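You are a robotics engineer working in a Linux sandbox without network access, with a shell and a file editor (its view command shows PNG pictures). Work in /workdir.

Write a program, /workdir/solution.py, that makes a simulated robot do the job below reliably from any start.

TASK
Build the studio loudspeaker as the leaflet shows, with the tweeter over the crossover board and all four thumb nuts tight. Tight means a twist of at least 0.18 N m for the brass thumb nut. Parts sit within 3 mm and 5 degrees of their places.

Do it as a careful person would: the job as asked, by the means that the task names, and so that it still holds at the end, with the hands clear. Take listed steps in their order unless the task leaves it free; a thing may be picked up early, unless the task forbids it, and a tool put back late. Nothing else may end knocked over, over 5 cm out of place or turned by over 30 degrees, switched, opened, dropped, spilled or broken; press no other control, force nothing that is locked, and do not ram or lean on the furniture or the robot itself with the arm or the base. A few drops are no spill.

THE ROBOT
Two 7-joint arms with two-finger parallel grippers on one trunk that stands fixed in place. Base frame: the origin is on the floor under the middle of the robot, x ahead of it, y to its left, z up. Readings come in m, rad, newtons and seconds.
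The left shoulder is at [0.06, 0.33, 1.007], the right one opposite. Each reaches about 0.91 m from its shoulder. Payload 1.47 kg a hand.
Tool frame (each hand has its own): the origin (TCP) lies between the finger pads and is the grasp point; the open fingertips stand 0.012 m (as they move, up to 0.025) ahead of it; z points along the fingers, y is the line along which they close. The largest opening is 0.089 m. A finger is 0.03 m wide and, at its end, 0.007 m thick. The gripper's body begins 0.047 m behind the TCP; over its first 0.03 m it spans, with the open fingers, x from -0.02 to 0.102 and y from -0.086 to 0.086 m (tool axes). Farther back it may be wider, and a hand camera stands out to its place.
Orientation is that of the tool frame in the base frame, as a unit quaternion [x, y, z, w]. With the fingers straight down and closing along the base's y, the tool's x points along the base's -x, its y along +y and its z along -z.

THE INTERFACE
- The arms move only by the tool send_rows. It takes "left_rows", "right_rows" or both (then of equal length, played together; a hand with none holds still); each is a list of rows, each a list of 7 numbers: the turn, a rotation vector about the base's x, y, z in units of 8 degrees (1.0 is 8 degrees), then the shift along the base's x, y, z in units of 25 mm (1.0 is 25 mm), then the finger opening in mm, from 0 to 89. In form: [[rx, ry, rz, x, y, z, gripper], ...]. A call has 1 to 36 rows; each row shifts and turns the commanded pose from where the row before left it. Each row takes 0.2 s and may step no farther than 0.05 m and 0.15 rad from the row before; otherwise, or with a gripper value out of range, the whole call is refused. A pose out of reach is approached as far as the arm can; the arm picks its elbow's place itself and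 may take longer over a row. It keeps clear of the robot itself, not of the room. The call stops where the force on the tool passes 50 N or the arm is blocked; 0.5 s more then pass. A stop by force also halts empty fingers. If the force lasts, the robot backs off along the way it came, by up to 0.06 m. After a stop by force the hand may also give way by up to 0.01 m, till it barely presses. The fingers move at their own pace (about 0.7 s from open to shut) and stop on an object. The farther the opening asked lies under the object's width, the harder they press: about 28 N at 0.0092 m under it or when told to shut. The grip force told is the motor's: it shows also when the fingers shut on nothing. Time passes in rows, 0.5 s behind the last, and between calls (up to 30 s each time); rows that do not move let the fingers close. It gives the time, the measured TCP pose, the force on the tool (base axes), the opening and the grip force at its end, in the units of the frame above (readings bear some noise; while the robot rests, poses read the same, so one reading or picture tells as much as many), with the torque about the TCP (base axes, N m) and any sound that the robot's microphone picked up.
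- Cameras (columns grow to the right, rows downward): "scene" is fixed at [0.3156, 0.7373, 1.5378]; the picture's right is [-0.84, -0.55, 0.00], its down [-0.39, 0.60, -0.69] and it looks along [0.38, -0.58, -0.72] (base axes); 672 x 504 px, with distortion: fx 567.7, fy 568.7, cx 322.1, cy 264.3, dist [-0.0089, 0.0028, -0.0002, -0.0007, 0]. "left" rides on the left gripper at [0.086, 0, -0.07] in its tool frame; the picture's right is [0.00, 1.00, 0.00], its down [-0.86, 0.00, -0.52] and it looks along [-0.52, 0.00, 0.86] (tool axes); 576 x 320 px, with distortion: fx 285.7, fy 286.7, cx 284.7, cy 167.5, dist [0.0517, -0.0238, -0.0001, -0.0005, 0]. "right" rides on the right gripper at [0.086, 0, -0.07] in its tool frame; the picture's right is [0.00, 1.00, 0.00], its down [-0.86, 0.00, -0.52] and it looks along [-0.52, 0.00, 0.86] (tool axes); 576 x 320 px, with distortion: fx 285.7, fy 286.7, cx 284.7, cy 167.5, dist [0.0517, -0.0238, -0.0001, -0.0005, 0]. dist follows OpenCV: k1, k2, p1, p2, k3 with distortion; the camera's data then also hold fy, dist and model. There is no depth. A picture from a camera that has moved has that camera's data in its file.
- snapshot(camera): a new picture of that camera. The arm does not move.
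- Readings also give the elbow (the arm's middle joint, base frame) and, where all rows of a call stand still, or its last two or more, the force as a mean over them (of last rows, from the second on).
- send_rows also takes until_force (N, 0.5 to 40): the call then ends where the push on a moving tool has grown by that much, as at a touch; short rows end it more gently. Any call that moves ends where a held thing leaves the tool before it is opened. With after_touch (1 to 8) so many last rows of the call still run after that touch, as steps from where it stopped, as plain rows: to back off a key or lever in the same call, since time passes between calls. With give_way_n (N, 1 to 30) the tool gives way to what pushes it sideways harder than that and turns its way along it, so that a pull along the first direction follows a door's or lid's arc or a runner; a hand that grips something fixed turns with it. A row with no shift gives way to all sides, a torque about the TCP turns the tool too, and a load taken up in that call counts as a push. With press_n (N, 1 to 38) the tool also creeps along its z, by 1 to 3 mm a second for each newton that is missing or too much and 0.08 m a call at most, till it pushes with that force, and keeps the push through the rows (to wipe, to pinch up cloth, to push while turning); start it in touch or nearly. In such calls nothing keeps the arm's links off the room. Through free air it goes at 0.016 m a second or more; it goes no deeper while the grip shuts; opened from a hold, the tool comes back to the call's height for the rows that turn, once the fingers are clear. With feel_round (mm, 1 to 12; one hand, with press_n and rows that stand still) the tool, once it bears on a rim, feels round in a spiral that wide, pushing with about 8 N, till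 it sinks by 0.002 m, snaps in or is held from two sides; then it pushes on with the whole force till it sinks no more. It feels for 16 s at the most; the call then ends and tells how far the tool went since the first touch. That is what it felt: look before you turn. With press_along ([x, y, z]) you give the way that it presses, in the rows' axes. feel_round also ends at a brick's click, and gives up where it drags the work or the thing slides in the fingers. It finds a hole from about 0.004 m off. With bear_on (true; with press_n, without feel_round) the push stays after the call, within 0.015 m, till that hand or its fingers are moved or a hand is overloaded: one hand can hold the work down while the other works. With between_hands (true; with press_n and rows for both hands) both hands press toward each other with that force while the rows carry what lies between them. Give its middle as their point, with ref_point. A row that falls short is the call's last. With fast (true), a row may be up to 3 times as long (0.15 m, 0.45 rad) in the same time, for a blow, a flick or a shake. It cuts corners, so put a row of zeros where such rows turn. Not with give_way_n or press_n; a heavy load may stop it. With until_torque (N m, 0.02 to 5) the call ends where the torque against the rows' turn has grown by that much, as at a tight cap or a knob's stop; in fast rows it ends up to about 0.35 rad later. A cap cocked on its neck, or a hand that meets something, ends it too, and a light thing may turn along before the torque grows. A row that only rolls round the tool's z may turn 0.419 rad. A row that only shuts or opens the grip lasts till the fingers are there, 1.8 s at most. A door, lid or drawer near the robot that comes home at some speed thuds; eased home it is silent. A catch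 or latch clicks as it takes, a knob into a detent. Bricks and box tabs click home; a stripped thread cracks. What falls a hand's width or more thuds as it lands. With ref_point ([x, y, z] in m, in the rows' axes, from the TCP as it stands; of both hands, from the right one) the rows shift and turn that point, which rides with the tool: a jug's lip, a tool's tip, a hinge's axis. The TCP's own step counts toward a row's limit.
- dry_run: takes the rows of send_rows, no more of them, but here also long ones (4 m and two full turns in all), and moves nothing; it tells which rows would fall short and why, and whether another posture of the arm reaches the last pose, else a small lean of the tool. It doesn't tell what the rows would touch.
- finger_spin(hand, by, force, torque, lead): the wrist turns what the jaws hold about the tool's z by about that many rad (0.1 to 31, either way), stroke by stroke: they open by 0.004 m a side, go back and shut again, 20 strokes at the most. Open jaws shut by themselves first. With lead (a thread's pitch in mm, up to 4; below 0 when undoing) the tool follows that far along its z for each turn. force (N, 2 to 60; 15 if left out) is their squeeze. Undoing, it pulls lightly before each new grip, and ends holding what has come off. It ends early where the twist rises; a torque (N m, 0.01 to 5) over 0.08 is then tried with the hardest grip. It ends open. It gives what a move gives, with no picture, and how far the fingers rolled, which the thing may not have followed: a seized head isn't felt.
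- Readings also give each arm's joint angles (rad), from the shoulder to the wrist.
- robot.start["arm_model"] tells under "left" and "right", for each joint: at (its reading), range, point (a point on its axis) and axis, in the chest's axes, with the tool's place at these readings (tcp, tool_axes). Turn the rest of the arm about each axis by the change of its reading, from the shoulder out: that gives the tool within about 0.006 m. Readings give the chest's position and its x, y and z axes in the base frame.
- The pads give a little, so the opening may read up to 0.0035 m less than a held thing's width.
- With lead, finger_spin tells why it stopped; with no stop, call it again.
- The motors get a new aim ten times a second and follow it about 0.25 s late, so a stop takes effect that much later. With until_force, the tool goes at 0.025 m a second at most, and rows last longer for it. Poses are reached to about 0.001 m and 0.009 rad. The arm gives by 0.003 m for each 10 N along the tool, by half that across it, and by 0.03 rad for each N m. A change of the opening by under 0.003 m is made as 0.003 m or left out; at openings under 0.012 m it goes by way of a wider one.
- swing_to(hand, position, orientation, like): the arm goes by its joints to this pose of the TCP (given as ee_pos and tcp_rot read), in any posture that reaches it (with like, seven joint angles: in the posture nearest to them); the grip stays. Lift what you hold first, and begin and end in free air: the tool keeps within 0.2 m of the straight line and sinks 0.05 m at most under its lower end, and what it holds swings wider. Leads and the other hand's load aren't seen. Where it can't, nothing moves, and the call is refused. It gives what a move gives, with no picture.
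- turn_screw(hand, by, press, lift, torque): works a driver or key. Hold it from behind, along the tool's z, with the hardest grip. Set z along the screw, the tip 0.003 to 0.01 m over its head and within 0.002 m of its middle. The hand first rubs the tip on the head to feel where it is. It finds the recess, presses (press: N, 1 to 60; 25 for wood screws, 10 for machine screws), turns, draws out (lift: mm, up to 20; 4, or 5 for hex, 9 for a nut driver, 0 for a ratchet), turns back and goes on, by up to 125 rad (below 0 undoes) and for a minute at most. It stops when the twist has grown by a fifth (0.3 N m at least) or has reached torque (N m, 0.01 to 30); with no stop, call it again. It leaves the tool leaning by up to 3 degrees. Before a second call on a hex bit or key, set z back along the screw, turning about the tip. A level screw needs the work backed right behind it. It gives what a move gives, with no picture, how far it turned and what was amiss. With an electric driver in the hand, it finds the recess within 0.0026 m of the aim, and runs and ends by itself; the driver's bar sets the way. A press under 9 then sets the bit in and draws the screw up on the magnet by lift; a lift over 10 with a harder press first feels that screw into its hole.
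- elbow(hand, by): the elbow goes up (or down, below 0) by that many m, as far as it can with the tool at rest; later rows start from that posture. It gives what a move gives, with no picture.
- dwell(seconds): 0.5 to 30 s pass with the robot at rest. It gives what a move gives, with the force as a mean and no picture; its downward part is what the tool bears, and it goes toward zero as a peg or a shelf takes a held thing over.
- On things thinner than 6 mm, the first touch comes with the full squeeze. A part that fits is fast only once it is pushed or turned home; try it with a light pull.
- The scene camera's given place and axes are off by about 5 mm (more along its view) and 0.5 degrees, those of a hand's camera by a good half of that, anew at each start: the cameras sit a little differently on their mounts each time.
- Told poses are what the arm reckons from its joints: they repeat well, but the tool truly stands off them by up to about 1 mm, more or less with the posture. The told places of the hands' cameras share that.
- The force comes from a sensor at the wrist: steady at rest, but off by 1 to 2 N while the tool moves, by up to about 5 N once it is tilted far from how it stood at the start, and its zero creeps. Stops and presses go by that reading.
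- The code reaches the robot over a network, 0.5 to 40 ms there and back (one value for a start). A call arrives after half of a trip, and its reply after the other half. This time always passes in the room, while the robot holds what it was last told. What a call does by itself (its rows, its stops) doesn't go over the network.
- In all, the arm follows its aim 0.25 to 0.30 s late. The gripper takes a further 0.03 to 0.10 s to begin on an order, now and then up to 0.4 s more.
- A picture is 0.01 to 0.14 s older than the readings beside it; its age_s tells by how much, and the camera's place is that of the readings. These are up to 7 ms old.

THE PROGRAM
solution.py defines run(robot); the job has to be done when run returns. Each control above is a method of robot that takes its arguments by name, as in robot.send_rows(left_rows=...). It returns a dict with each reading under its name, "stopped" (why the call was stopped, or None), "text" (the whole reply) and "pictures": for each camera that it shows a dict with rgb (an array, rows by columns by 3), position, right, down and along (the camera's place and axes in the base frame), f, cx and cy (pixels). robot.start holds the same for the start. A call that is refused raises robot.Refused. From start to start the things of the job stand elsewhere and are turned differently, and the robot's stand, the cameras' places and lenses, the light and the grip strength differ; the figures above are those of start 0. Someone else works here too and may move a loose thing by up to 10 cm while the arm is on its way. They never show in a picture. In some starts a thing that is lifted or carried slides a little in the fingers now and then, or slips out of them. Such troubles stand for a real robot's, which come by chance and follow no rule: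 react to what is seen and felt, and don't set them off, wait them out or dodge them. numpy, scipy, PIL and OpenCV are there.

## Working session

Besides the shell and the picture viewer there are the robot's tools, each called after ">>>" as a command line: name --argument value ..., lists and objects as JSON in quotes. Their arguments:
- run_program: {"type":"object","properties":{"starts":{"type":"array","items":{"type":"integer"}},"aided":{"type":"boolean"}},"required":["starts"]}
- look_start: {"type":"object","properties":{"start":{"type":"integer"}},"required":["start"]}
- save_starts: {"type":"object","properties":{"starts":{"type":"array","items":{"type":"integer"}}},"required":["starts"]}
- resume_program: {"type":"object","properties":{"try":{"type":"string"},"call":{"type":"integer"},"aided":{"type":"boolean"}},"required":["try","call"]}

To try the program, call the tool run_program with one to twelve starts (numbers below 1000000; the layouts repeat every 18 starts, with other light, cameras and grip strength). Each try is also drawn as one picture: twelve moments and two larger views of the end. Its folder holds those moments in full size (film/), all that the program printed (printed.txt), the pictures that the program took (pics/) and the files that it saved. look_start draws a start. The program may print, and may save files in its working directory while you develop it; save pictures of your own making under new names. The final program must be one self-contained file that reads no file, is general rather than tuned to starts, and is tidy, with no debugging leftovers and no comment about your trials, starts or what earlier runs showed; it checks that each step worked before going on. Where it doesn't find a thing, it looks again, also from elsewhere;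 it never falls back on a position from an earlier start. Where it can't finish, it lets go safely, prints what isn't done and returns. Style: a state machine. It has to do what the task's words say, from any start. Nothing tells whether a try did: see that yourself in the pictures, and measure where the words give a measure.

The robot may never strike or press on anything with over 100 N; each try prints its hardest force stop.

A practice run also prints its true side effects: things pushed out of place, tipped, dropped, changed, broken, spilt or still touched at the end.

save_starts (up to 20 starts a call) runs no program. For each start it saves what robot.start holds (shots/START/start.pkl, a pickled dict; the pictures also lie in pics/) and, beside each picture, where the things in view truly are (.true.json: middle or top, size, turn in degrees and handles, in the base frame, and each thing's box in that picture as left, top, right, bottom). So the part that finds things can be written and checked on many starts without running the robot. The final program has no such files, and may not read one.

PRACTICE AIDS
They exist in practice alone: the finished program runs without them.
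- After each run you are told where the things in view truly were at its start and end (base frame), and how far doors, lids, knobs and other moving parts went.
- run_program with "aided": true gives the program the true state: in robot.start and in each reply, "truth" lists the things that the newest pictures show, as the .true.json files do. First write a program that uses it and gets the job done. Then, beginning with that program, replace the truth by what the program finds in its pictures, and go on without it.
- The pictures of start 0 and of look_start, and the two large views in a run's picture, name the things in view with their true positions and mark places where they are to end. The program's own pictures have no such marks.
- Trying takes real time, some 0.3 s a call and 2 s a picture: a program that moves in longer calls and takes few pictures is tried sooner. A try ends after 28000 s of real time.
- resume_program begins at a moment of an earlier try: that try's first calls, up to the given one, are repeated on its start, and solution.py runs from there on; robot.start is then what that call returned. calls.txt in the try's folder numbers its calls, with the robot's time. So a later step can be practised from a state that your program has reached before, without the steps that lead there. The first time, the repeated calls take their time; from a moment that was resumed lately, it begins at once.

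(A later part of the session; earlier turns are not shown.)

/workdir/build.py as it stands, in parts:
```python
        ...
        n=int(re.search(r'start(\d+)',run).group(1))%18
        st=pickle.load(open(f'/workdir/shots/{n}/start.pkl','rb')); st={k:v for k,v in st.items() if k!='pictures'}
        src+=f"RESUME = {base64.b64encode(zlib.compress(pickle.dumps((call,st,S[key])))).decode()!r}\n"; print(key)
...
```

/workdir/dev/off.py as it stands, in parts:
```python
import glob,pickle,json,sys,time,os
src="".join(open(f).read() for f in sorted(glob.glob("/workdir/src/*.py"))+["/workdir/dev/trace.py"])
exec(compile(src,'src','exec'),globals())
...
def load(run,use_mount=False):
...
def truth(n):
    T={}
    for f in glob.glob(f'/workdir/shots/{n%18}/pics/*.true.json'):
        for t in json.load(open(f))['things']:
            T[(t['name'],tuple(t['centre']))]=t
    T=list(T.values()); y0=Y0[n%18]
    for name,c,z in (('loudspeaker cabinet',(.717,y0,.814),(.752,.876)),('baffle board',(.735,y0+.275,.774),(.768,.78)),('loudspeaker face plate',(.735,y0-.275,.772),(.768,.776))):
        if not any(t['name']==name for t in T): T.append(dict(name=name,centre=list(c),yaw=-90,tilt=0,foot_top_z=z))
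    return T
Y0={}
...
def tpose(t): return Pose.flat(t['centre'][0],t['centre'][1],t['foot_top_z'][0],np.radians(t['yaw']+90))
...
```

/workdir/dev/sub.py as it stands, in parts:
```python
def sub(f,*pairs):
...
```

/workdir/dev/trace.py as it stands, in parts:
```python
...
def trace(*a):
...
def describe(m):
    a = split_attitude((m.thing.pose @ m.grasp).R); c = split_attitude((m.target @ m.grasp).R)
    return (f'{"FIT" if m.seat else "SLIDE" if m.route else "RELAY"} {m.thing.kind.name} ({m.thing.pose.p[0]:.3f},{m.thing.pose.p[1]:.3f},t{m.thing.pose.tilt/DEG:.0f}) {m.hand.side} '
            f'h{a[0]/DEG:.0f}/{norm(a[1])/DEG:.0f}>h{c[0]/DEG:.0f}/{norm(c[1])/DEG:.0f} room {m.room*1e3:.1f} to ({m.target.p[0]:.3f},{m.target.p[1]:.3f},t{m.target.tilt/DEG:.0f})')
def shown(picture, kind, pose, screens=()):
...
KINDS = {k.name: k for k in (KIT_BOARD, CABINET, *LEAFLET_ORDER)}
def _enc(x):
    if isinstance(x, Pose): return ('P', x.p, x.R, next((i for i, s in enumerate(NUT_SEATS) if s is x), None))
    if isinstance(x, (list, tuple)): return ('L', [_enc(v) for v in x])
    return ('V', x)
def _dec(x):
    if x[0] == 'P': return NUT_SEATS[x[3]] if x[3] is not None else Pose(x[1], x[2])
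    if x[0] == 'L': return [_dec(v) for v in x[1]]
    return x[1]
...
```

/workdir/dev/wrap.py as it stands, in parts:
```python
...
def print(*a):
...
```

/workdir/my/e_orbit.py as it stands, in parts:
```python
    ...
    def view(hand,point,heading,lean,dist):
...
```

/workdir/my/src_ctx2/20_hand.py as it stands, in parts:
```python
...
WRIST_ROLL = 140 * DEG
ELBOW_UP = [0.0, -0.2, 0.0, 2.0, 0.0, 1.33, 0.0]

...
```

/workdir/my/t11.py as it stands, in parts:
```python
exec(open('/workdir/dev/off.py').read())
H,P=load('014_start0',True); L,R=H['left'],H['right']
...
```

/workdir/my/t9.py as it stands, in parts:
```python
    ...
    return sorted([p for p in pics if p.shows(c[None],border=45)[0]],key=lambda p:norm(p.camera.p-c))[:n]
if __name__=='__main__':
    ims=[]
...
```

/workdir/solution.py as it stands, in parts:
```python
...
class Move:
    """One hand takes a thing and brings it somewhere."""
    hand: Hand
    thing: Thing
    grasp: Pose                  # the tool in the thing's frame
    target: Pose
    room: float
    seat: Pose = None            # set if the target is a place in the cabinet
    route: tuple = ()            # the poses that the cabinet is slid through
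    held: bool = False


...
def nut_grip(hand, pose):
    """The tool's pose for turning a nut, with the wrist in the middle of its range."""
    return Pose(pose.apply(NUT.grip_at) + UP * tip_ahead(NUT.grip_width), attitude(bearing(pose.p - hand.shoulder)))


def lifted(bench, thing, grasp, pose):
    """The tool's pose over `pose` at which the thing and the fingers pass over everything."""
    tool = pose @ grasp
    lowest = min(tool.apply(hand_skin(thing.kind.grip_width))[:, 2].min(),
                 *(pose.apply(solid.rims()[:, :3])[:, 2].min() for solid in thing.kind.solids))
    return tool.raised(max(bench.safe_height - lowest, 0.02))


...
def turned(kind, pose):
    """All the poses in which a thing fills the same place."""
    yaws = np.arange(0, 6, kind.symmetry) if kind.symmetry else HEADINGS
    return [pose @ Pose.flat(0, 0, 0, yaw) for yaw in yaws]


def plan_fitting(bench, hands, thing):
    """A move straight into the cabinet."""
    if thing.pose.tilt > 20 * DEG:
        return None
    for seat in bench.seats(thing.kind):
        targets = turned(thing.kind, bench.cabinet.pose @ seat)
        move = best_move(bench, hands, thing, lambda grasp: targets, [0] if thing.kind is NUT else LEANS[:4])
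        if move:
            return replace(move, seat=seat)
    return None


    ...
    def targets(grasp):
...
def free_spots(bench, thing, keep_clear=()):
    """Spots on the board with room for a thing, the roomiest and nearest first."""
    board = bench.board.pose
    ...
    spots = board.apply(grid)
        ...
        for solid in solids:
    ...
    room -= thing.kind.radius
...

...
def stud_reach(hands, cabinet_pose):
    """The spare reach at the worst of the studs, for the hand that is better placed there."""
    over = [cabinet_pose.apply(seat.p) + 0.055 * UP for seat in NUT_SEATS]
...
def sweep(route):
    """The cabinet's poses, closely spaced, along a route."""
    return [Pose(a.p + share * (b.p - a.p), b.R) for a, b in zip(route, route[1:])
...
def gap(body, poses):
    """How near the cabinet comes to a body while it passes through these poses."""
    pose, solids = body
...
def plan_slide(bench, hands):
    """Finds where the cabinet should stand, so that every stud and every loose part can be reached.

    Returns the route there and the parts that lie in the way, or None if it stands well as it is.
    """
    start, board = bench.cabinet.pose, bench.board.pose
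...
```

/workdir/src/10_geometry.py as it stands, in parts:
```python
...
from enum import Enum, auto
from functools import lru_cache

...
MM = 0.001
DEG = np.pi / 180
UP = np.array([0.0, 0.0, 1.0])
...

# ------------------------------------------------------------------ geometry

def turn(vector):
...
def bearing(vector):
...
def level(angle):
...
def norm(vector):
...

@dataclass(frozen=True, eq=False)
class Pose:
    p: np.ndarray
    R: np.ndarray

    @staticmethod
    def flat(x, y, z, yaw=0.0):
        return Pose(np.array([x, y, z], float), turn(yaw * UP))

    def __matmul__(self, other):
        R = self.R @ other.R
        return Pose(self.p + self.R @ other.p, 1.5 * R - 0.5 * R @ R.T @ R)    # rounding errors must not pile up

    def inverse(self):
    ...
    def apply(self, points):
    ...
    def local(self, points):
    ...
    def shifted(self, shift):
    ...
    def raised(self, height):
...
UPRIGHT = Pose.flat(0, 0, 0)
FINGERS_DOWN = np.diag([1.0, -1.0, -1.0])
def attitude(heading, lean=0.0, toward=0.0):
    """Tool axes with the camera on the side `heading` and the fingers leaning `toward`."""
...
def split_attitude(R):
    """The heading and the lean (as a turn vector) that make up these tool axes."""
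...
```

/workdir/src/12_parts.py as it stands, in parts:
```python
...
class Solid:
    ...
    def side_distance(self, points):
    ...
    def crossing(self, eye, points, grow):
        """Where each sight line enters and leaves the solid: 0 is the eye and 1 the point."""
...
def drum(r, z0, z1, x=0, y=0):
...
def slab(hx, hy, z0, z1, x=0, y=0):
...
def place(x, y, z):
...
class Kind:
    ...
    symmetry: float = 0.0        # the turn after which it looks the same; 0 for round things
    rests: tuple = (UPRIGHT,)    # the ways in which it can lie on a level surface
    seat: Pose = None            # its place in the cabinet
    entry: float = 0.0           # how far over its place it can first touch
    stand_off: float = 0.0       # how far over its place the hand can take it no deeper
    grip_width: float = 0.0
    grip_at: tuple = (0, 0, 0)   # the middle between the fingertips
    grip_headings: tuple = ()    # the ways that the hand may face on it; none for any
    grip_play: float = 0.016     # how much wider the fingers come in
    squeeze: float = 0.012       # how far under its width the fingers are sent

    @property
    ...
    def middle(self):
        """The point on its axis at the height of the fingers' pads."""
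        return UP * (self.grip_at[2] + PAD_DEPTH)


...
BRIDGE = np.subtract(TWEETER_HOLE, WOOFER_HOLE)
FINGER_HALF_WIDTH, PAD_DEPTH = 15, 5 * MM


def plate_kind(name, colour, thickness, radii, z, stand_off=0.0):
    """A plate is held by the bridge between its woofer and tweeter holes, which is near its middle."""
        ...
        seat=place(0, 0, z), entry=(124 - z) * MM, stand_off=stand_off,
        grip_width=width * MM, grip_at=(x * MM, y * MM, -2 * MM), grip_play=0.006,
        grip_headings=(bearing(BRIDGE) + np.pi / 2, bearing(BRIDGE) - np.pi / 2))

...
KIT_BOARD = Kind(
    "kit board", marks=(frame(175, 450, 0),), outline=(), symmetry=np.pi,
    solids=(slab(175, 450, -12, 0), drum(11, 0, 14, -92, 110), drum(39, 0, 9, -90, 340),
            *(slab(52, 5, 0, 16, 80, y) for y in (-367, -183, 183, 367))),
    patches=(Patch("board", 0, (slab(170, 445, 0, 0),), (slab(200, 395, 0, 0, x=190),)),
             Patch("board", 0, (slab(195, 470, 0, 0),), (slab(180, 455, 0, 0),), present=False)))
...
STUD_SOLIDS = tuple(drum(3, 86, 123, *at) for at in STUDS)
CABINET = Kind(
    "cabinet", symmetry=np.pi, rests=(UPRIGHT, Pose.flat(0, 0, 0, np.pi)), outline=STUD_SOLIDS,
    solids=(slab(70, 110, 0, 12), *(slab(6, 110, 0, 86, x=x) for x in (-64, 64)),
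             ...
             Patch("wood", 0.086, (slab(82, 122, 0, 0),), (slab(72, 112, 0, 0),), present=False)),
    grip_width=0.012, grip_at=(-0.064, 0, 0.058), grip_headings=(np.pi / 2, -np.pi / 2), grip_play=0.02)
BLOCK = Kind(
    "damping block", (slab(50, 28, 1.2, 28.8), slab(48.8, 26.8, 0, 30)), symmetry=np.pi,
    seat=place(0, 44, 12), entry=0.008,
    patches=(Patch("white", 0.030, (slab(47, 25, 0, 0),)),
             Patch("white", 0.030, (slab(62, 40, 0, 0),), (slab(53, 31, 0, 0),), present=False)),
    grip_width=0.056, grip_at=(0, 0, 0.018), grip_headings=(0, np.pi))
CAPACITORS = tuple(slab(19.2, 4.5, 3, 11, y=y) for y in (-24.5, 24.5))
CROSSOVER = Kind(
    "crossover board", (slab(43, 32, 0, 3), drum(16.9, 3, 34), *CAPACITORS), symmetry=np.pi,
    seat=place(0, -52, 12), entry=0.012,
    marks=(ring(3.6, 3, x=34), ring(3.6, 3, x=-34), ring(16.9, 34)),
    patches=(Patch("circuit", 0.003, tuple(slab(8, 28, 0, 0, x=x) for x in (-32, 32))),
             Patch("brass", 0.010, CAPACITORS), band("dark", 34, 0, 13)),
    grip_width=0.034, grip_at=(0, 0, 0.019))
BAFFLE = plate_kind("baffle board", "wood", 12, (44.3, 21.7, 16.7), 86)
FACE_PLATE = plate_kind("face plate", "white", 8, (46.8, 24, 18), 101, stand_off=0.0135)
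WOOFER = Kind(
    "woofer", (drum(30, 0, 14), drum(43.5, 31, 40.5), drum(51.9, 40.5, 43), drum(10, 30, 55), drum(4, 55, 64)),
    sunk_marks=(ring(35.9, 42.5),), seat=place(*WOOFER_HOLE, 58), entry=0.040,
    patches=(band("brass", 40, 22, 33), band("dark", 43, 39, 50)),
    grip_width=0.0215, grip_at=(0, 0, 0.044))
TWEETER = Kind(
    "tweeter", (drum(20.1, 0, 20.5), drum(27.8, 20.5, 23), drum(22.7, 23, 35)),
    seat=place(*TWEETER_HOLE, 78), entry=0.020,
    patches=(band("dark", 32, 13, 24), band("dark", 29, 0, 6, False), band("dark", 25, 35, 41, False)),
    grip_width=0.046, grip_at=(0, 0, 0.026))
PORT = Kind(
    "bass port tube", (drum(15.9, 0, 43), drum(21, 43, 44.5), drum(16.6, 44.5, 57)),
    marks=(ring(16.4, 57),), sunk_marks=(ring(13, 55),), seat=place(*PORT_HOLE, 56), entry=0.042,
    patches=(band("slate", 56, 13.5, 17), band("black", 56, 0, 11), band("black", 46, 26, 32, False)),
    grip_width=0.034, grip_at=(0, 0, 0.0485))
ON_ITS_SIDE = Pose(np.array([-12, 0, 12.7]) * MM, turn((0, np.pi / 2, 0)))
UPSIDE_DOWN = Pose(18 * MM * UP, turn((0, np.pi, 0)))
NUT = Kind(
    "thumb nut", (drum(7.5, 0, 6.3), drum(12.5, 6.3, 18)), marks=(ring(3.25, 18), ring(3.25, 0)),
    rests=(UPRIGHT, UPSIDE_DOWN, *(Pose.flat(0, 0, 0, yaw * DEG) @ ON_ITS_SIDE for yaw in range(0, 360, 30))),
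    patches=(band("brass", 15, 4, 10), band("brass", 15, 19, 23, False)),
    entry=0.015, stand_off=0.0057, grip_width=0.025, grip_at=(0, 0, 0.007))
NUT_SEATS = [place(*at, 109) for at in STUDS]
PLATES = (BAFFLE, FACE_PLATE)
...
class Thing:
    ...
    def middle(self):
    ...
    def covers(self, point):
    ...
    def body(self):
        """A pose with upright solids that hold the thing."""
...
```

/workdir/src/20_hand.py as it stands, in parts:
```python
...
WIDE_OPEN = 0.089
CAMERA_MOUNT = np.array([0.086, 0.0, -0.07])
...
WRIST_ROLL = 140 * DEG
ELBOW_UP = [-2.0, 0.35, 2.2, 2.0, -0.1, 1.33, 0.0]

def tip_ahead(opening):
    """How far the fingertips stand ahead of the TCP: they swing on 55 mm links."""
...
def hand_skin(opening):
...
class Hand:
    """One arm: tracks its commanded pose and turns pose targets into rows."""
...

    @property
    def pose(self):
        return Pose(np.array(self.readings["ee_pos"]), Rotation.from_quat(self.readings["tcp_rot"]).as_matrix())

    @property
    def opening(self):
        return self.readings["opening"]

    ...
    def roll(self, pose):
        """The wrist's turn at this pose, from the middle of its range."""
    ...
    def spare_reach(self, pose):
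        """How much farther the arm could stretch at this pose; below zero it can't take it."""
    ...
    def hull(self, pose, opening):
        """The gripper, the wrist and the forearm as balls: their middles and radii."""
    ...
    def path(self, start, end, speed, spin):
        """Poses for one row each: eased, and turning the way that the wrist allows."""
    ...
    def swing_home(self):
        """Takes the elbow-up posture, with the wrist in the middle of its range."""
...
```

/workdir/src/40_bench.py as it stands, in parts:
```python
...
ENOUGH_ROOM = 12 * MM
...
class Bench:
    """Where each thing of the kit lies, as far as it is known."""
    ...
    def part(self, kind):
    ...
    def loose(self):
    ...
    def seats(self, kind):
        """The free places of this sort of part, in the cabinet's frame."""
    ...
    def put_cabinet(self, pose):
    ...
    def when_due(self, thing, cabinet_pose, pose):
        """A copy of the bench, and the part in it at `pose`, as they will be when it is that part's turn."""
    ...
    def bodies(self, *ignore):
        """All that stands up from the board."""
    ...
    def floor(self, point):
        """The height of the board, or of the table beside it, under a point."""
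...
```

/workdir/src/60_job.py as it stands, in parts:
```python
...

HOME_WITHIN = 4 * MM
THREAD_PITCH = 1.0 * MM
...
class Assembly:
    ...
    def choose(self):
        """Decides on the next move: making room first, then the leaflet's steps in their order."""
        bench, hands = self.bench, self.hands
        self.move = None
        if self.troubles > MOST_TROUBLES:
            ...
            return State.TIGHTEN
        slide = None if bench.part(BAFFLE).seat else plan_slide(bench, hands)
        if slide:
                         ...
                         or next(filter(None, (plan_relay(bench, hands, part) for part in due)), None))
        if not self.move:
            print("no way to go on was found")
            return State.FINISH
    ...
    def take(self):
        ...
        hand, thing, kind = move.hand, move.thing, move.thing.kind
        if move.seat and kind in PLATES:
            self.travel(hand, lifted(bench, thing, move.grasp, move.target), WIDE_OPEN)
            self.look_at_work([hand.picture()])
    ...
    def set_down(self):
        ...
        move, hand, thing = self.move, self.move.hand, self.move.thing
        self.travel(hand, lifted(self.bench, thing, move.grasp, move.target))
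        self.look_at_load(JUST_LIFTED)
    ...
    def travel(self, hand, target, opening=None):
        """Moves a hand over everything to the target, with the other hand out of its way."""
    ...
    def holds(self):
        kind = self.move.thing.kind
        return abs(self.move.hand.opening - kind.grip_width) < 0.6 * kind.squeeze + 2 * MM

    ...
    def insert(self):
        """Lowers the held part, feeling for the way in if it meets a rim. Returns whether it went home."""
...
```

View /workdir/my/a.png

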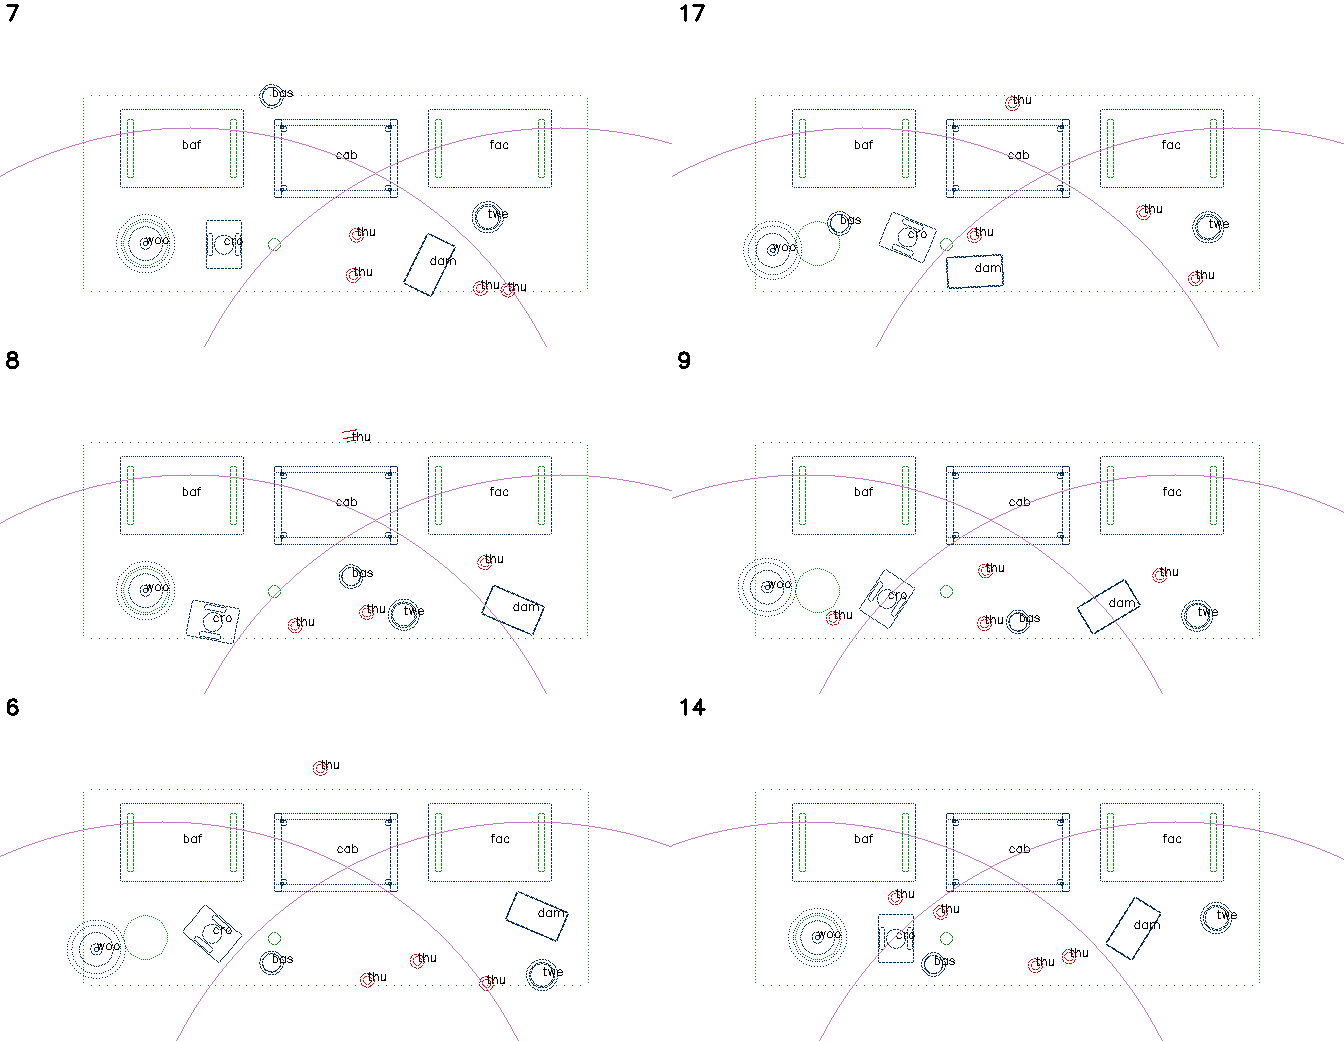

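```bash
cd /workdir; cp -r src my/src_ctx3; python3 - <<'E'
import sys; sys.path.insert(0,'dev')
from sub import sub
sub('src/20_hand.py','ELBOW_UP = [-2.0, 0.35, 2.2, 2.0, -0.1, 1.33, 0.0]','ELBOW_UP = [0.0, -0.2, 0.0, 2.0, 0.0, 1.33, 0.0]')
sub('src/12_parts.py',
'''@dataclass(frozen=True, eq=False)
class Kind:''','''@dataclass(frozen=True, eq=False)
class Grip:
    """A way to pinch a thing."""
    width: float
    pose: Pose                   # midway between the pads; the fingers close across its z and come down it
    headings: tuple = ()         # the ways that the hand may face about that z; none for any
    ledge: float = 0.007         # how far past the pads' middle the corners of the fingers may go
    play: float = 0.016          # how much wider the fingers come in


@dataclass(frozen=True, eq=False)
class Kind:''',
'''    rests: tuple = (UPRIGHT,)    # the ways in which it can lie on a level surface
''','''    tilts: tuple = (0,)          # in degrees, at which it can lie on a level surface
    grips: tuple = ()            # it is fitted with the first of them
''',
'''    grip_width: float = 0.0
    grip_at: tuple = (0, 0, 0)   # the middle between the fingertips
    grip_headings: tuple = ()    # the ways that the hand may face on it; none for any
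    grip_play: float = 0.016     # how much wider the fingers come in
    squeeze: float = 0.012       # how far under its width the fingers are sent
''','',
'''        """The point on its axis at the height of the fingers' pads."""
        return UP * (self.grip_at[2] + PAD_DEPTH)
''','''        """The point on its axis at the height at which it is gripped."""
        return UP * (self.grips[0].pose.p[2] if self.grips else 0)

    @cached_property
    def rims(self):
        return np.vstack([solid.rims()[:, :3] for solid in self.solids])
''',
'''        grip_width=width * MM, grip_at=(x * MM, y * MM, -2 * MM), grip_play=0.006,
        grip_headings=(bearing(BRIDGE) + np.pi / 2, bearing(BRIDGE) - np.pi / 2))''',
'''        grips=(Grip(width * MM, place(x, y, 3), tuple(bearing(BRIDGE) + CROSSWAYS), ledge=0.009, play=0.006),))''',
'''FINGER_HALF_WIDTH, PAD_DEPTH = 15, 5 * MM
''','''FINGER_HALF_WIDTH, PAD_DEPTH = 15, 5 * MM
LENGTHWAYS, CROSSWAYS = np.array([0, np.pi]), np.array([0.5, -0.5]) * np.pi
ON_ITS_SIDE, UPSIDE_DOWN = (Pose(np.zeros(3), turn((0, tilt, 0))) for tilt in (np.pi / 2, np.pi))
''',
'''symmetry=np.pi, rests=(UPRIGHT, Pose.flat(0, 0, 0, np.pi)), outline''','''symmetry=np.pi, outline''',
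'''    grip_width=0.012, grip_at=(-0.064, 0, 0.058), grip_headings=(np.pi / 2, -np.pi / 2), grip_play=0.02)''',
'''    grips=(Grip(0.012, place(-64, 0, 63), tuple(CROSSWAYS), play=0.02),))''',
'''    grip_width=0.056, grip_at=(0, 0, 0.018), grip_headings=(0, np.pi))''','''    grips=(Grip(0.056, place(0, 0, 23), tuple(LENGTHWAYS), ledge=0.012),))''',
'''    grip_width=0.034, grip_at=(0, 0, 0.019))''','''    grips=(Grip(0.034, place(0, 0, 24), ledge=0.010),))''',
'''    grip_width=0.0215, grip_at=(0, 0, 0.044))''','''    tilts=(0, 62, 156), grips=(Grip(0.0215, place(0, 0, 49), ledge=0.005), Grip(0.060, place(0, 0, 7) @ UPSIDE_DOWN)))''',
'''    grip_width=0.046, grip_at=(0, 0, 0.026))''','''    tilts=(0, 69, 180), grips=(Grip(0.046, place(0, 0, 31), ledge=0.006), Grip(0.0405, place(0, 0, 7) @ UPSIDE_DOWN, ledge=0.012)))''',
'''    grip_width=0.034, grip_at=(0, 0, 0.0485))
ON_ITS_SIDE = Pose(np.array([-12, 0, 12.7]) * MM, turn((0, np.pi / 2, 0)))
UPSIDE_DOWN = Pose(18 * MM * UP, turn((0, np.pi, 0)))
''','''    tilts=(0, 83, 180), grips=(Grip(0.034, place(0, 0, 53.5)), Grip(0.032, place(0, 0, 20) @ UPSIDE_DOWN, ledge=0.021)))
''',
'''    rests=(UPRIGHT, UPSIDE_DOWN, *(Pose.flat(0, 0, 0, yaw * DEG) @ ON_ITS_SIDE for yaw in range(0, 360, 30))),
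''','',
'''    entry=0.015, stand_off=0.0057, grip_width=0.025, grip_at=(0, 0, 0.007))''',
'''    entry=0.015, stand_off=0.0057, tilts=(0, 90, 180),
    grips=(Grip(0.025, place(0, 0, 12), ledge=np.inf), Grip(0.018, place(0, 0, 9) @ ON_ITS_SIDE, tuple(CROSSWAYS), np.inf)))''',
)
sub('src/10_geometry.py','from functools import lru_cache','from functools import cached_property, lru_cache')
E
grep -n "rests\|grip_width\|grip_at\|grip_play\|grip_headings\|squeeze" src/*.py | cut -c1-150; python3 - <<'E'
import json,glob
for n in (6,8):
  for f in glob.glob(f'/workdir/shots/{n}/pics/*.true.json'):
    for t in json.load(open(f))['things']:
        if t['tilt']>5: print(n,t)
E
```

```text
src/40_bench.py:78:        """The height at which a thing's foot rests here."""
src/40_bench.py:101:                       for rest in kind.rests), key=lambda fit: fit.quality)
src/50_plan.py:30:        pad = pose.apply(kind.grip_at) + UP * (under_pad - (3 * MM if kind is NUT and lean else 0))
src/50_plan.py:31:        headings = pose.yaw + np.array(kind.grip_headings or HEADINGS)
src/50_plan.py:39:        yield pose.inverse() @ Pose(pad - (tip_ahead(kind.grip_width) - PAD_DEPTH) * R[:, 2], R)
src/50_plan.py:44:    return Pose(pose.apply(NUT.grip_at) + UP * tip_ahead(NUT.grip_width), attitude(bearing(pose.p - hand.shoulder)))
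src/50_plan.py:50:    lowest = min(tool.apply(hand_skin(thing.kind.grip_width))[:, 2].min(),
src/50_plan.py:63:    if thing.kind.grip_headings and bench.cabinet.covers(pose.p):
src/50_plan.py:66:        clear = bench.room(*hand.hull(tool, thing.kind.grip_width + play), thing)
src/50_plan.py:74:        picks = [(room_at(bench, hand, thing, grasp, thing.pose, thing.kind.grip_play), hand, grasp)
src/50_plan.py:118:            rest = min(thing.kind.rests, key=lambda rest: abs(rest.R[2, 2] - R[2, 2]))
src/50_plan.py:165:    return any(room_at(bench, hand, thing, grasp, thing.pose, thing.kind.grip_play) > room
src/60_job.py:151:        hand.opening_aim = kind.grip_width + kind.grip_play
src/60_job.py:152:        clearance = kind.height - kind.grip_at[2] + 0.012 if kind is not CABINET else 0.04
src/60_job.py:164:        hand.set_opening(max(kind.grip_width - kind.squeeze, 0))
src/60_job.py:200:        self.let_go(thing.kind.grip_play)
src/60_job.py:304:        return abs(self.move.hand.opening - kind.grip_width) < 0.6 * kind.squeeze + 2 * MM
src/60_job.py:308:        hand.set_opening(max(hand.opening, self.move.thing.kind.grip_width) + play)
src/60_job.py:344:        self.travel(hand, nut_grip(hand, nut.pose).at_height(self.bench.safe_height + 0.026), NUT.grip_width + 0.014)
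6 {'name': 'brass thumb nut', 'centre': [0.867, 0.048, 0.749], 'size': [0.026, 0.025, 0.018], 'yaw': -158.0, 'tilt': 180, 'foot_top_z': [0.74, 0.758], 'box': [426, 226, 437, 237]}
6 {'name': 'brass thumb nut', 'centre': [0.867, 0.048, 0.749], 'size': [0.026, 0.025, 0.018], 'yaw': -158.0, 'tilt': 180, 'foot_top_z': [0.74, 0.758]}
6 {'name': 'brass thumb nut', 'centre': [0.867, 0.048, 0.749], 'size': [0.026, 0.025, 0.018], 'yaw': -158.0, 'tilt': 180, 'foot_top_z': [0.74, 0.758]}
8 {'name': 'brass thumb nut', 'centre': [0.844, 0.045, 0.752], 'size': [0.026, 0.025, 0.018], 'yaw': 86.0, 'tilt': 90, 'foot_top_z': [0.736, 0.769], 'box': [389, 258, 400, 271]}
8 {'name': 'brass thumb nut', 'centre': [0.844, 0.045, 0.752], 'size': [0.026, 0.025, 0.018], 'yaw': 86.0, 'tilt': 90, 'foot_top_z': [0.736, 0.769]}
8 {'name': 'brass thumb nut', 'centre': [0.844, 0.045, 0.752], 'size': [0.026, 0.025, 0.018], 'yaw': 86.0, 'tilt': 90, 'foot_top_z': [0.736, 0.769]}
```

```bash
cd /workdir; cat > src/50_plan.py <<'E'


# ------------------------------------------------------------------ planning

HEADINGS = np.arange(0, 360, 15) * DEG
LEANS = np.array([0, 8, -8, 16, -16, 24, -24, 32, -32, 40, 48, 58]) * DEG     # the extremes are a right angle apart
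LEAST_ROOM, GOOD_ROOM = 1.5 * MM, 5 * MM
RELEASE_PLAY, OVER_THE_FLOOR = 7 * MM, 2.5 * MM


@dataclass
class Move:
    """One hand takes a thing and brings it somewhere."""
    hand: Hand
    thing: Thing
    grip: Grip
    grasp: Pose                  # the tool in the thing's frame
    lean: float
    ease: float = 0.0
    target: Pose = None
    seat: Pose = None            # set if the target is a place in the cabinet
    route: tuple = ()            # the poses that the cabinet is slid through
    held: bool = False


def under_pad(lean):
    """How far the corners of a leaning finger reach below the middle of its pad."""
    return max(PAD_DEPTH * np.cos(lean) + 10 * MM * abs(np.sin(lean)), FINGER_HALF_WIDTH * MM * abs(np.sin(lean)))


def grasps(bench, thing, grip, lean):
    """Tool poses in the thing's frame, with the fingers closing about level and leaning by `lean`."""
    axes = thing.pose @ grip.pose
    any_heading = HEADINGS if abs(axes.R[2, 2]) > np.cos(8 * DEG) else bearing(axes.R[2]) + LENGTHWAYS
    for heading in grip.headings or any_heading:
        across = axes.R @ level(heading + np.pi / 2)
        facing = bearing(across) - np.pi / 2
        R = turn(np.arcsin(np.clip(across[2], -1, 1)) * level(facing)) @ attitude(facing, lean, facing)
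        slant = np.arccos(np.clip(-R[:, 2] @ axes.R[:, 2], -1, 1))
        rise = max(under_pad(slant) - grip.ledge, 0)
        if abs(across[2]) < 0.45 and rise < 6.5 * MM and (slant < np.pi / 2 or np.isinf(grip.ledge)):
            pad = axes.p + rise * axes.R[:, 2]
            pad[2] = max(pad[2], bench.floor(pad) + OVER_THE_FLOOR + under_pad(lean))
            yield thing.pose.inverse() @ Pose(pad - (tip_ahead(grip.width) - PAD_DEPTH) * R[:, 2], R)


def nut_grip(hand, pose):
    """The tool's pose for turning a nut, with the wrist in the middle of its range."""
    return Pose(pose.apply(NUT.middle) + UP * (tip_ahead(NUT.grips[0].width) - PAD_DEPTH),
                attitude(bearing(pose.p - hand.shoulder)))


def lowest(move, pose):
    """The height of the lowest point of the fingers and the held thing, with that at `pose`."""
    return min((pose @ move.grasp).apply(hand_skin(move.grip.width))[:, 2].min(), pose.apply(move.thing.kind.rims)[:, 2].min())


def lifted(bench, move, pose):
    """The tool's pose over `pose` at which the thing and the fingers pass over everything."""
    return (pose @ move.grasp).raised(max(bench.safe_height - lowest(move, pose), 0.02))


def room_at(bench, move, pose, play):
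    """The least of the arm's spare reach and the hand's clearance, holding the thing at this pose."""
    hand, tool = move.hand, pose @ move.grasp
    reach = hand.spare_reach(tool)
    if reach > 0:
        reach = min(reach, hand.spare_reach(lifted(bench, move, pose)))
    if reach < 0:
        return reach
    if move.grip.headings and (move.thing is bench.cabinet or move.seat and pose is not move.thing.pose):
        return min(reach + LEAST_ROOM, ENOUGH_ROOM)      # these have but one grip, and it suits their places
    return min(reach + LEAST_ROOM, bench.room(*hand.hull(tool, move.grip.width + play), move.thing))


def ease_at(bench, move, pose, play):
    """How well a hold at this pose suits: roomy, upright, with the wrist unwound and the thing in the camera's view."""
    room, tool = room_at(bench, move, pose, play), pose @ move.grasp
    if room < LEAST_ROOM:
        return -np.inf
    eye, points = (bench.cabinet.pose.local(p) for p in (tool.raised(0.03).apply(CAMERA_MOUNT), pose.p[None]))
    enter, leave = CABINET_BULK.crossing(eye, points, 5 * MM)
    hidden = enter[0] < min(leave[0], 1) and not bench.cabinet.covers(pose.p)
    return (min(room, GOOD_ROOM) + 0.15 * room - 7 * MM * abs(split_attitude(tool.R)[1]).sum()
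            - 0.5 * MM * move.hand.roll(tool) ** 2 - 2.5 * MM * hidden)


def pick_ups(bench, hands, thing, grips, leans):
    """The ways to take a thing, the easiest first."""
    found = []
    for grip, lean, hand in product(grips, leans, hands):
        moves = [Move(hand, thing, grip, grasp, lean) for grasp in grasps(bench, thing, grip, lean)]
        for move in moves:
            move.ease = ease_at(bench, move, thing.pose, grip.play)
        moves = sorted((move for move in moves if move.ease > -np.inf), key=lambda move: -move.ease)
        found += moves if thing.kind.symmetry or thing.pose.tilt > 8 * DEG else moves[:1]
    return sorted(found, key=lambda move: -move.ease)


def can_pick(bench, hands, thing, room=LEAST_ROOM):
    return any(room_at(bench, Move(hand, thing, grip, grasp, lean), thing.pose, grip.play) > room
               for lean, grip, hand in product(LEANS, thing.kind.grips, hands) for grasp in grasps(bench, thing, grip, lean))


def best_move(bench, picks, targets):
    """The easiest way to go from one of the pick-ups to one of its targets."""
    best, least = None, -np.inf
    for pick in picks:
        for target in targets(pick):
            if pick.ease > least:
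                ease = min(pick.ease, ease_at(bench, pick, target, RELEASE_PLAY))
                if ease > least:
                    best, least = replace(pick, target=target, ease=ease), ease
    return best


def turned(kind, pose):
    """All the poses in which a thing fills the same place."""
    yaws = np.arange(0, 6, kind.symmetry) if kind.symmetry else HEADINGS
    return [pose @ Pose.flat(0, 0, 0, yaw) for yaw in yaws]


def plan_fitting(bench, hands, thing):
    """A move straight into the cabinet."""
    if thing.pose.tilt > 8 * DEG:
        return None
    picks = pick_ups(bench, hands, thing, thing.kind.grips[:1], LEANS[:1 if thing.kind is NUT else 7])
    moves = (best_move(bench, [replace(pick, seat=seat) for pick in picks],
                       lambda pick: turned(thing.kind, bench.cabinet.pose @ seat)) for seat in bench.seats(thing.kind))
    return first(moves)


def standings(move, spot, tilt):
    """The poses in which the held thing can be stood on a spot at this tilt."""
    kind, across = move.thing.kind, move.grasp.R[:, 1]
    if abs(across[2]) > 0.7:
        ups = [level(bearing(-move.grasp.R[:, 2]))] * (tilt == 90)
    else:
        ups = [np.cos(tilt * DEG) * UP + np.sin(tilt * DEG) * level(bearing(across) + side) for side in CROSSWAYS]
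    for up in ups[:2 if tilt % 180 else 1]:
        R = Rotation.align_vectors([UP, (0, 1, 0)], [up, across], [1e6, 1])[0].as_matrix()
        heading, lean = split_attitude(R @ move.grasp.R)
        if LEANS.min() - 4 * DEG < lean @ level(heading - np.pi / 2) < LEANS.max() + 4 * DEG:
            for yaw in HEADINGS:
                pose = kind.stood(turn(yaw * UP) @ R).shifted(spot)
                finger = (pose @ move.grasp).apply(hand_skin(move.grip.width))[:, 2].min()
                yield pose.raised(np.clip(spot[2] + OVER_THE_FLOOR - finger, 0, 4 * MM))


def free_spots(bench, thing, keep_clear=()):
    """Spots on the board with room for a thing, the roomiest and nearest first."""
    board, size = bench.board.pose, thing.kind.radius
    grid = np.stack(np.meshgrid(np.arange(-0.155, 0.08, 0.015), np.arange(-0.42, 0.43, 0.015), [0.0]), -1).reshape(-1, 3)
    spots = board.apply(grid)
    room = np.minimum(-3 * KIT_BOARD.solids[0].side_distance(grid) - 1.5 * size, 0.06 + size)
    for pose, solids in [*bench.bodies(thing), *keep_clear]:
        for solid in solids:
            room = np.minimum(room, solid.side_distance(pose.local(spots)) - 0.25 * solid.z1)
    room -= size
    merit = room - 0.05 * norm(spots - thing.middle) - 0.05 * np.abs(spots[:, 1]) - 0.3 * np.maximum(grid[:, 0], 0)
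    chosen = []
    for index in np.argsort(-merit):
        if room[index] > 5 * MM and all(norm(spots[index] - spot) > 0.04 for spot in chosen):
            chosen.append(spots[index])
    return chosen[:10]


def plan_relay(bench, hands, thing, keep_clear=(), cabinet_pose=None):
    """A move to a free spot from which a part can go on: upright, or as much nearer to it as one grip allows."""
    picks = pick_ups(bench, hands, thing, thing.kind.grips, LEANS)
    makeshift = None
    for tilt in (tilt for tilt in thing.kind.tilts if tilt < thing.pose.tilt / DEG + 35):
        for spot in free_spots(bench, thing, keep_clear):
            move = best_move(bench, picks, lambda pick: standings(pick, spot, tilt))
            if move and can_go_on(hands, *bench.when_due(thing, cabinet_pose or bench.cabinet.pose, move.target)):
                return move
            makeshift = makeshift or move
    return makeshift


def can_go_on(hands, bench, thing):
    if thing.pose.tilt < 8 * DEG:
        return plan_fitting(bench, hands, thing)
    spot = np.r_[thing.middle[:2], bench.floor(thing.middle)]
    tilts = [tilt for tilt in thing.kind.tilts if tilt < thing.pose.tilt / DEG - 20]
    return best_move(bench, pick_ups(bench, hands, thing, thing.kind.grips, LEANS),
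                     lambda pick: (pose for tilt in tilts for pose in standings(pick, spot, tilt)))


def plan_unblocking(bench, hands, thing):
    """Takes a neighbour away from a part that the hands can't get at."""
    keep_clear = [(Pose.flat(*thing.middle), (drum(100, 0, 0),))]
    neighbours = sorted((part for part in bench.movable if part is not thing), key=lambda part: norm(part.middle - thing.middle))
    return first(plan_relay(bench, hands, part, keep_clear) for part in neighbours
                 if norm(part.middle - thing.middle) < 0.09 + part.kind.radius)


def stud_reach(hands, cabinet_pose):
    """The spare reach at the worst of the studs, for the hand that is better placed there."""
    over = [cabinet_pose.apply(seat.p) + 0.055 * UP for seat in NUT_SEATS]
    return min(max(hand.spare_reach(Pose(point, FINGERS_DOWN)) for hand in hands) for point in over)


def sweep(route):
    """The cabinet's poses, closely spaced, along a route."""
    return [Pose(a.p + share * (b.p - a.p), b.R) for a, b in zip(route, route[1:])
            for share in np.linspace(0, 1, 2 + int(norm(b.p - a.p) / 0.015))]


def gap(body, poses):
    """How near the cabinet comes to a body while it passes through these poses."""
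    pose, solids = body
    rim = pose.apply(np.vstack([solid.rims()[::2, :3] for solid in solids]))
    return min(CABINET_BULK.side_distance(at.local(rim)).min() for at in poses)


def plan_slide(bench, hands):
    """Finds where the cabinet should stand, so that every stud and every loose part can be reached.

    Returns the route there and the parts that lie in the way, or None if it stands well as it is.
    """
    start, board = bench.cabinet.pose, bench.board.pose
    fixed = [(board, KIT_BOARD.solids[1:]), *(bench.part(kind).body() for kind in PLATES)]
    far = [part for part in bench.movable if part.middle[0] > start.p[0]]
    near = [part for part in bench.movable if part not in far]

    def stranded(parts, pose, room):
        futures = [(part, *bench.when_due(part, pose, part.pose)) for part in parts]
        return [part for part, then, copy in futures if not can_pick(then, hands, copy, room)]

    if stud_reach(hands, start) > 0 and not stranded(far, start, LEAST_ROOM):
        return None
    options, here = [], board.local(start.p)
    least_gap = min(5 * MM, *(gap(body, [start]) for body in fixed)) - 1e-6
    for x, y in product(np.arange(-0.095, 0.06, 0.008), np.arange(-0.16, 0.161, 0.008)):
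        end = Pose.flat(*board.apply((x, y, 0))[:2], start.p[2], start.yaw)
        reach = stud_reach(hands, end)
        if reach < 4 * MM or min(gap(body, [end]) for body in fixed) < 5 * MM:
            continue
        for aside in (y, here[1], np.clip(y, -0.035, 0.035)):
            route = [start, *(Pose(np.r_[board.apply((u, aside, 0))[:2], start.p[2]], start.R) for u in (here[0], x)), end]
            poses = sweep(route)
            if min(gap(body, poses) for body in fixed) > least_gap:
                in_way = [part for part in near if gap(part.body(), poses) < 6 * MM or gap(part.body(), [end]) < 18 * MM]
                options.append((0.03 * len(in_way) + 0.3 * norm(end.p - start.p) - min(reach, 0.02), route, in_way))
                break
    options.sort(key=lambda option: option[0])
    tried = []
    for _, route, in_way in options:
        if all(norm(route[-1].p - place) > 0.015 for place in tried):
            if not stranded(far, route[-1], GOOD_ROOM):
                break
            tried.append(route[-1].p)
    else:
        if not options or stud_reach(hands, start) > 0:
            return None
        _, route, in_way = options[0]
    close = [part for part in near if part not in in_way and gap(part.body(), route[-1:]) < 0.06]
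    return route, in_way + stranded(close, route[-1], 3 * MM)


def plan_next(bench, hands):
    """The next move: the leaflet's steps in their order, with room made for them where it lacks."""
    due = [part for part in bench.loose if part.kind is bench.loose[0].kind]
    slide = None if bench.part(BAFFLE).seat else plan_slide(bench, hands)
    if not slide:
        fittings = filter(None, (plan_fitting(bench, hands, part) for part in due))
        return (max(fittings, key=lambda move: move.ease, default=None)
                or first(plan(bench, hands, part) for plan in (plan_relay, plan_unblocking) for part in due))
    route, in_way = slide
    if not in_way:
        picks = pick_ups(bench, hands, bench.cabinet, CABINET.grips, LEANS[:1])
        return best_move(bench, [replace(pick, route=route) for pick in picks], lambda pick: route[-1:])
    keep_clear = [(pose, (CABINET_BULK,)) for pose in sweep(route)]
    goes_in_first = any(part.kind in (BLOCK, CROSSOVER) for part in in_way)
    return (goes_in_first and plan_fitting(bench, hands, due[0])
            or first(plan_relay(bench, hands, part, keep_clear, route[-1]) for part in in_way)
            or first(plan_unblocking(bench, hands, part) for part in in_way))
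E
python3 - <<'E'
import sys; sys.path.insert(0,'/workdir/dev')
from sub import sub
sub('src/10_geometry.py','from functools import cached_property, lru_cache\n','from functools import cached_property, lru_cache\nfrom itertools import product\n',
'''# ------------------------------------------------------------------ geometry
''','''def first(options):
    return next(filter(None, options), None)


# ------------------------------------------------------------------ geometry
''')
sub('src/12_parts.py','''        return np.vstack([solid.rims()[:, :3] for solid in self.solids])
''','''        return np.vstack([solid.rims()[:, :3] for solid in self.solids])

    def stood(self, R):
        """The pose at which it stands, turned by R, on the level of the origin and with its middle over that."""
        return Pose(np.r_[-(R @ self.middle)[:2], -(self.rims @ R[2]).min()], R)

    @cached_property
    def rests(self):
        """The ways in which it can lie on a level surface."""
        return [self.stood(turn(yaw * DEG * UP) @ turn((0, tilt * DEG, 0))) for tilt in self.tilts
                for yaw in range(0, 360, 30 if tilt % 180 else 180 if self.symmetry == np.pi else 360)]
''','''CABINET = Kind(''','''CABINET_BULK = slab(70, 110, 0, 124)
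CABINET = Kind(''')
sub('src/40_bench.py','''    @property
    def missing(self):''','''    @property
    def movable(self):
        """The loose parts that can be put anywhere on the board."""
        return [part for part in self.loose if part.kind not in PLATES]

    @property
    def missing(self):''')
s=open('/workdir/src/60_job.py').read()
a=s.index('        slide = None if bench.part(BAFFLE).seat'); b=s.index('        if not self.move:\n            print("no way')
s=s[:a]+'        self.move = plan_next(bench, self.hands)\n'+s[b:]
s=s.replace('''        bench, hands = self.bench, self.hands
        self.move = None''','''        bench, self.move = self.bench, None''')
for x,y in (('lifted(bench, thing, move.grasp, ','lifted(bench, move, '),('lifted(self.bench, thing, move.grasp, ','lifted(self.bench, move, '),
 ('kind.grip_width + kind.grip_play','move.grip.width + move.grip.play'),
 ('clearance = kind.height - kind.grip_at[2] + 0.012 if kind is not CABINET else 0.04','''top = thing.pose.apply(kind.rims)[:, 2].max() if kind is not CABINET else thing.pose.p[2] + 0.086
        clearance = top + 0.012 - (thing.pose @ move.grasp).apply(hand_skin(move.grip.width))[:, 2].min()'''),
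 ('max(kind.grip_width - kind.squeeze, 0)','move.grip.width - SQUEEZE'),('thing.kind.grip_play','move.grip.play'),
 ('''        kind = self.move.thing.kind
        return abs(self.move.hand.opening - kind.grip_width) < 0.6 * kind.squeeze + 2 * MM''','''        return abs(self.move.hand.opening - self.move.grip.width) < 0.6 * SQUEEZE + 2 * MM'''),
 ('self.move.thing.kind.grip_width','self.move.grip.width'),('NUT.grip_width','NUT.grips[0].width'),
 ('HOME_WITHIN = 4 * MM','SQUEEZE = 0.012              # how far under a thing\'s width the fingers are sent\nHOME_WITHIN = 4 * MM'),
 ('''        if move.seat and kind in PLATES:
''','''        if abs(hand.readings["joint angles"][2]) > MOST_TWIST:
            self.travel(hand, hand.home, WIDE_OPEN)
            hand.swing_home()
        if move.seat and kind in PLATES:
''')):
    assert x in s,x; s=s.replace(x,y)
open('/workdir/src/60_job.py','w').write(s)
sub('src/20_hand.py','ELBOW_UP = [0.0, -0.2, 0.0, 2.0, 0.0, 1.33, 0.0]','ELBOW_UP = [0.0, -0.2, 0.0, 2.0, 0.0, 1.33, 0.0]\nMOST_TWIST = 0.8         # of the upper arm, which creeps from move to move and costs reach')
sub('dev/trace.py','room {m.room*1e3:.1f}','ease {m.ease*1e3:.1f}',"if isinstance(x, (list, tuple)): return ('L'","if isinstance(x, Grip): return ('G', *[(k.name, k.grips.index(x)) for k in KINDS.values() if x in k.grips][0])\n    if isinstance(x, (list, tuple)): return ('L'","    if x[0] == 'L': return","    if x[0] == 'G': return KINDS[x[1]].grips[x[2]]\n    if x[0] == 'L': return")
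E
cat > my/t7.py <<'E'
exec(open('/workdir/dev/off.py').read())
class FR:
    def __init__(s,n): s.start=pickle.load(open(f'/workdir/shots/{n}/start.pkl','rb'))
KN={'baffle board':BAFFLE,'loudspeaker face plate':FACE_PLATE,'woofer':WOOFER,'damping block':BLOCK,'crossover board':CROSSOVER,'tweeter':TWEETER,'bass port tube':PORT,'brass thumb nut':NUT}
def true_bench(n,yaw=90):
    b=Bench(); b.board.pose=Pose.flat(.655,Y0[n],.752); b.cabinet.pose=Pose.flat(.717,Y0[n],.752)
    T=truth(n)
    if n==2: T.append(dict(name='brass thumb nut',centre=[.76,-.175,.76],foot_top_z=[.752,.77],yaw=0,tilt=0))
    if n==17: T.append(dict(name='brass thumb nut',centre=[.815,.062,.76],foot_top_z=[.752,.77],yaw=0,tilt=0))
    for t in T:
        if t['name'] in KN:
            th=next(p for p in b.parts if p.kind is KN[t['name']] and not p.pose); th.pose=tpose(t)
            if t['tilt']>45: th.pose=NUT.stood(turn(yaw*DEG*UP)@turn((0,t['tilt']*DEG,0))).shifted(np.r_[th.pose.p[:2],b.floor(th.pose.p)])
    return b
def desc(m):
    a=split_attitude((m.thing.pose@m.grasp).R); c=split_attitude((m.target@m.grasp).R)
    return f'{m.thing.kind.name[:5]}:{m.hand.side[0]} h{a[0]/DEG:.0f}/{m.lean/DEG:.0f}>h{c[0]/DEG:.0f}/{norm(c[1])/DEG:.0f} e{m.ease*1e3:.0f}'+('' if m.seat else f' to({m.target.p[0]:.2f},{m.target.p[1]:.2f},t{m.target.tilt/DEG:.0f})')
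def simulate(b,hands,steps=30):
    out=[]; t0=time.time()
    for _ in range(steps):
        if not b.loose: break
        m=plan_next(b,hands)
        if not m: out.append('STUCK '+b.loose[0].kind.name); break
        if m.route: b.put_cabinet(m.route[-1]); out.append(f'slide {m.route[-1].p[0]:.3f},{m.route[-1].p[1]-b.board.pose.p[1]:+.3f} reach {stud_reach(hands,m.route[-1])*1e3:.0f}'); continue
        if not m.seat or m.ease<4*MM or os.environ.get('V'): out.append(('' if m.seat else 'relay ')+desc(m))
        m.thing.pose=m.target; m.thing.seat=m.seat
    return out,time.time()-t0
if __name__=='__main__':
  for n in map(int,sys.argv[1:]):
    r=FR(n); hands=[Hand(r,s) for s in('left','right')]; b=true_bench(n)
    out,t=simulate(b,hands)
    print(n,f'{t:.0f}s',' | '.join(out),flush=True)
E
time (for n in 6 7 8 9 17 14; do echo $n; done | xargs -P 2 -I{} python3 my/t7.py {} | sort -n)
```

```text
6 11s slide 0.624,-0.048 reach 21 | relay thumb:l h-30/40>h-105/40 e-2 to(0.60,0.22,t180) | relay thumb:r h-0/58>h180/32 e-1 to(0.53,0.22,t90) | relay thumb:l h-0/-32>h-90/58 e-2 to(0.54,0.22,t0) | relay thumb:l h-174/-16>h180/16 e2 to(0.53,-0.23,t0)
7 12s relay thumb:r h74/0>h-75/0 e6 to(0.57,-0.30,t0) | slide 0.624,-0.016 reach 11 | relay thumb:r h48/0>h-30/0 e7 to(0.52,-0.35,t0) | relay dampi:l h-26/40>h-30/40 e-1 to(0.53,-0.14,t0) | bass :l h5/24>h-0/24 e2 | relay thumb:r h0/0>h15/0 e7 to(0.52,-0.15,t0) | relay thumb:r h170/-8>h-105/8 e3 to(0.52,-0.14,t0)
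8 20s relay bass :l h-72/0>h-45/0 e7 to(0.60,0.27,t0) | slide 0.640,-0.048 reach 9 | tweet:r h17/16>h0/16 e4 | relay thumb:l h-168/-8>h-180/8 e3 to(0.52,-0.17,t0) | STUCK thumb nut
9 9s relay thumb:r h153/0>h-75/0 e4 to(0.50,0.11,t0) | slide 0.632,-0.016 reach 7 | thumb:r h176/0>h-105/0 e2
14 16s relay thumb:r h20/0>h-0/0 e7 to(0.52,-0.34,t0) | slide 0.616,-0.024 reach 18 | relay thumb:l h-172/-16>h-135/16 e2 to(0.52,0.17,t0) | relay thumb:l h84/-8>h-135/8 e3 to(0.52,0.14,t0)
17 9s relay thumb:l h-20/8>h-105/8 e5 to(0.52,-0.17,t0) | slide 0.640,-0.048 reach 9 | dampi:l h-87/24>h0/24 e2 | relay thumb:l h-60/32>h-15/32 e-2 to(0.63,-0.18,t0)
real	0m47.711s
user	1m18.584s
sys	0m0.283s
```

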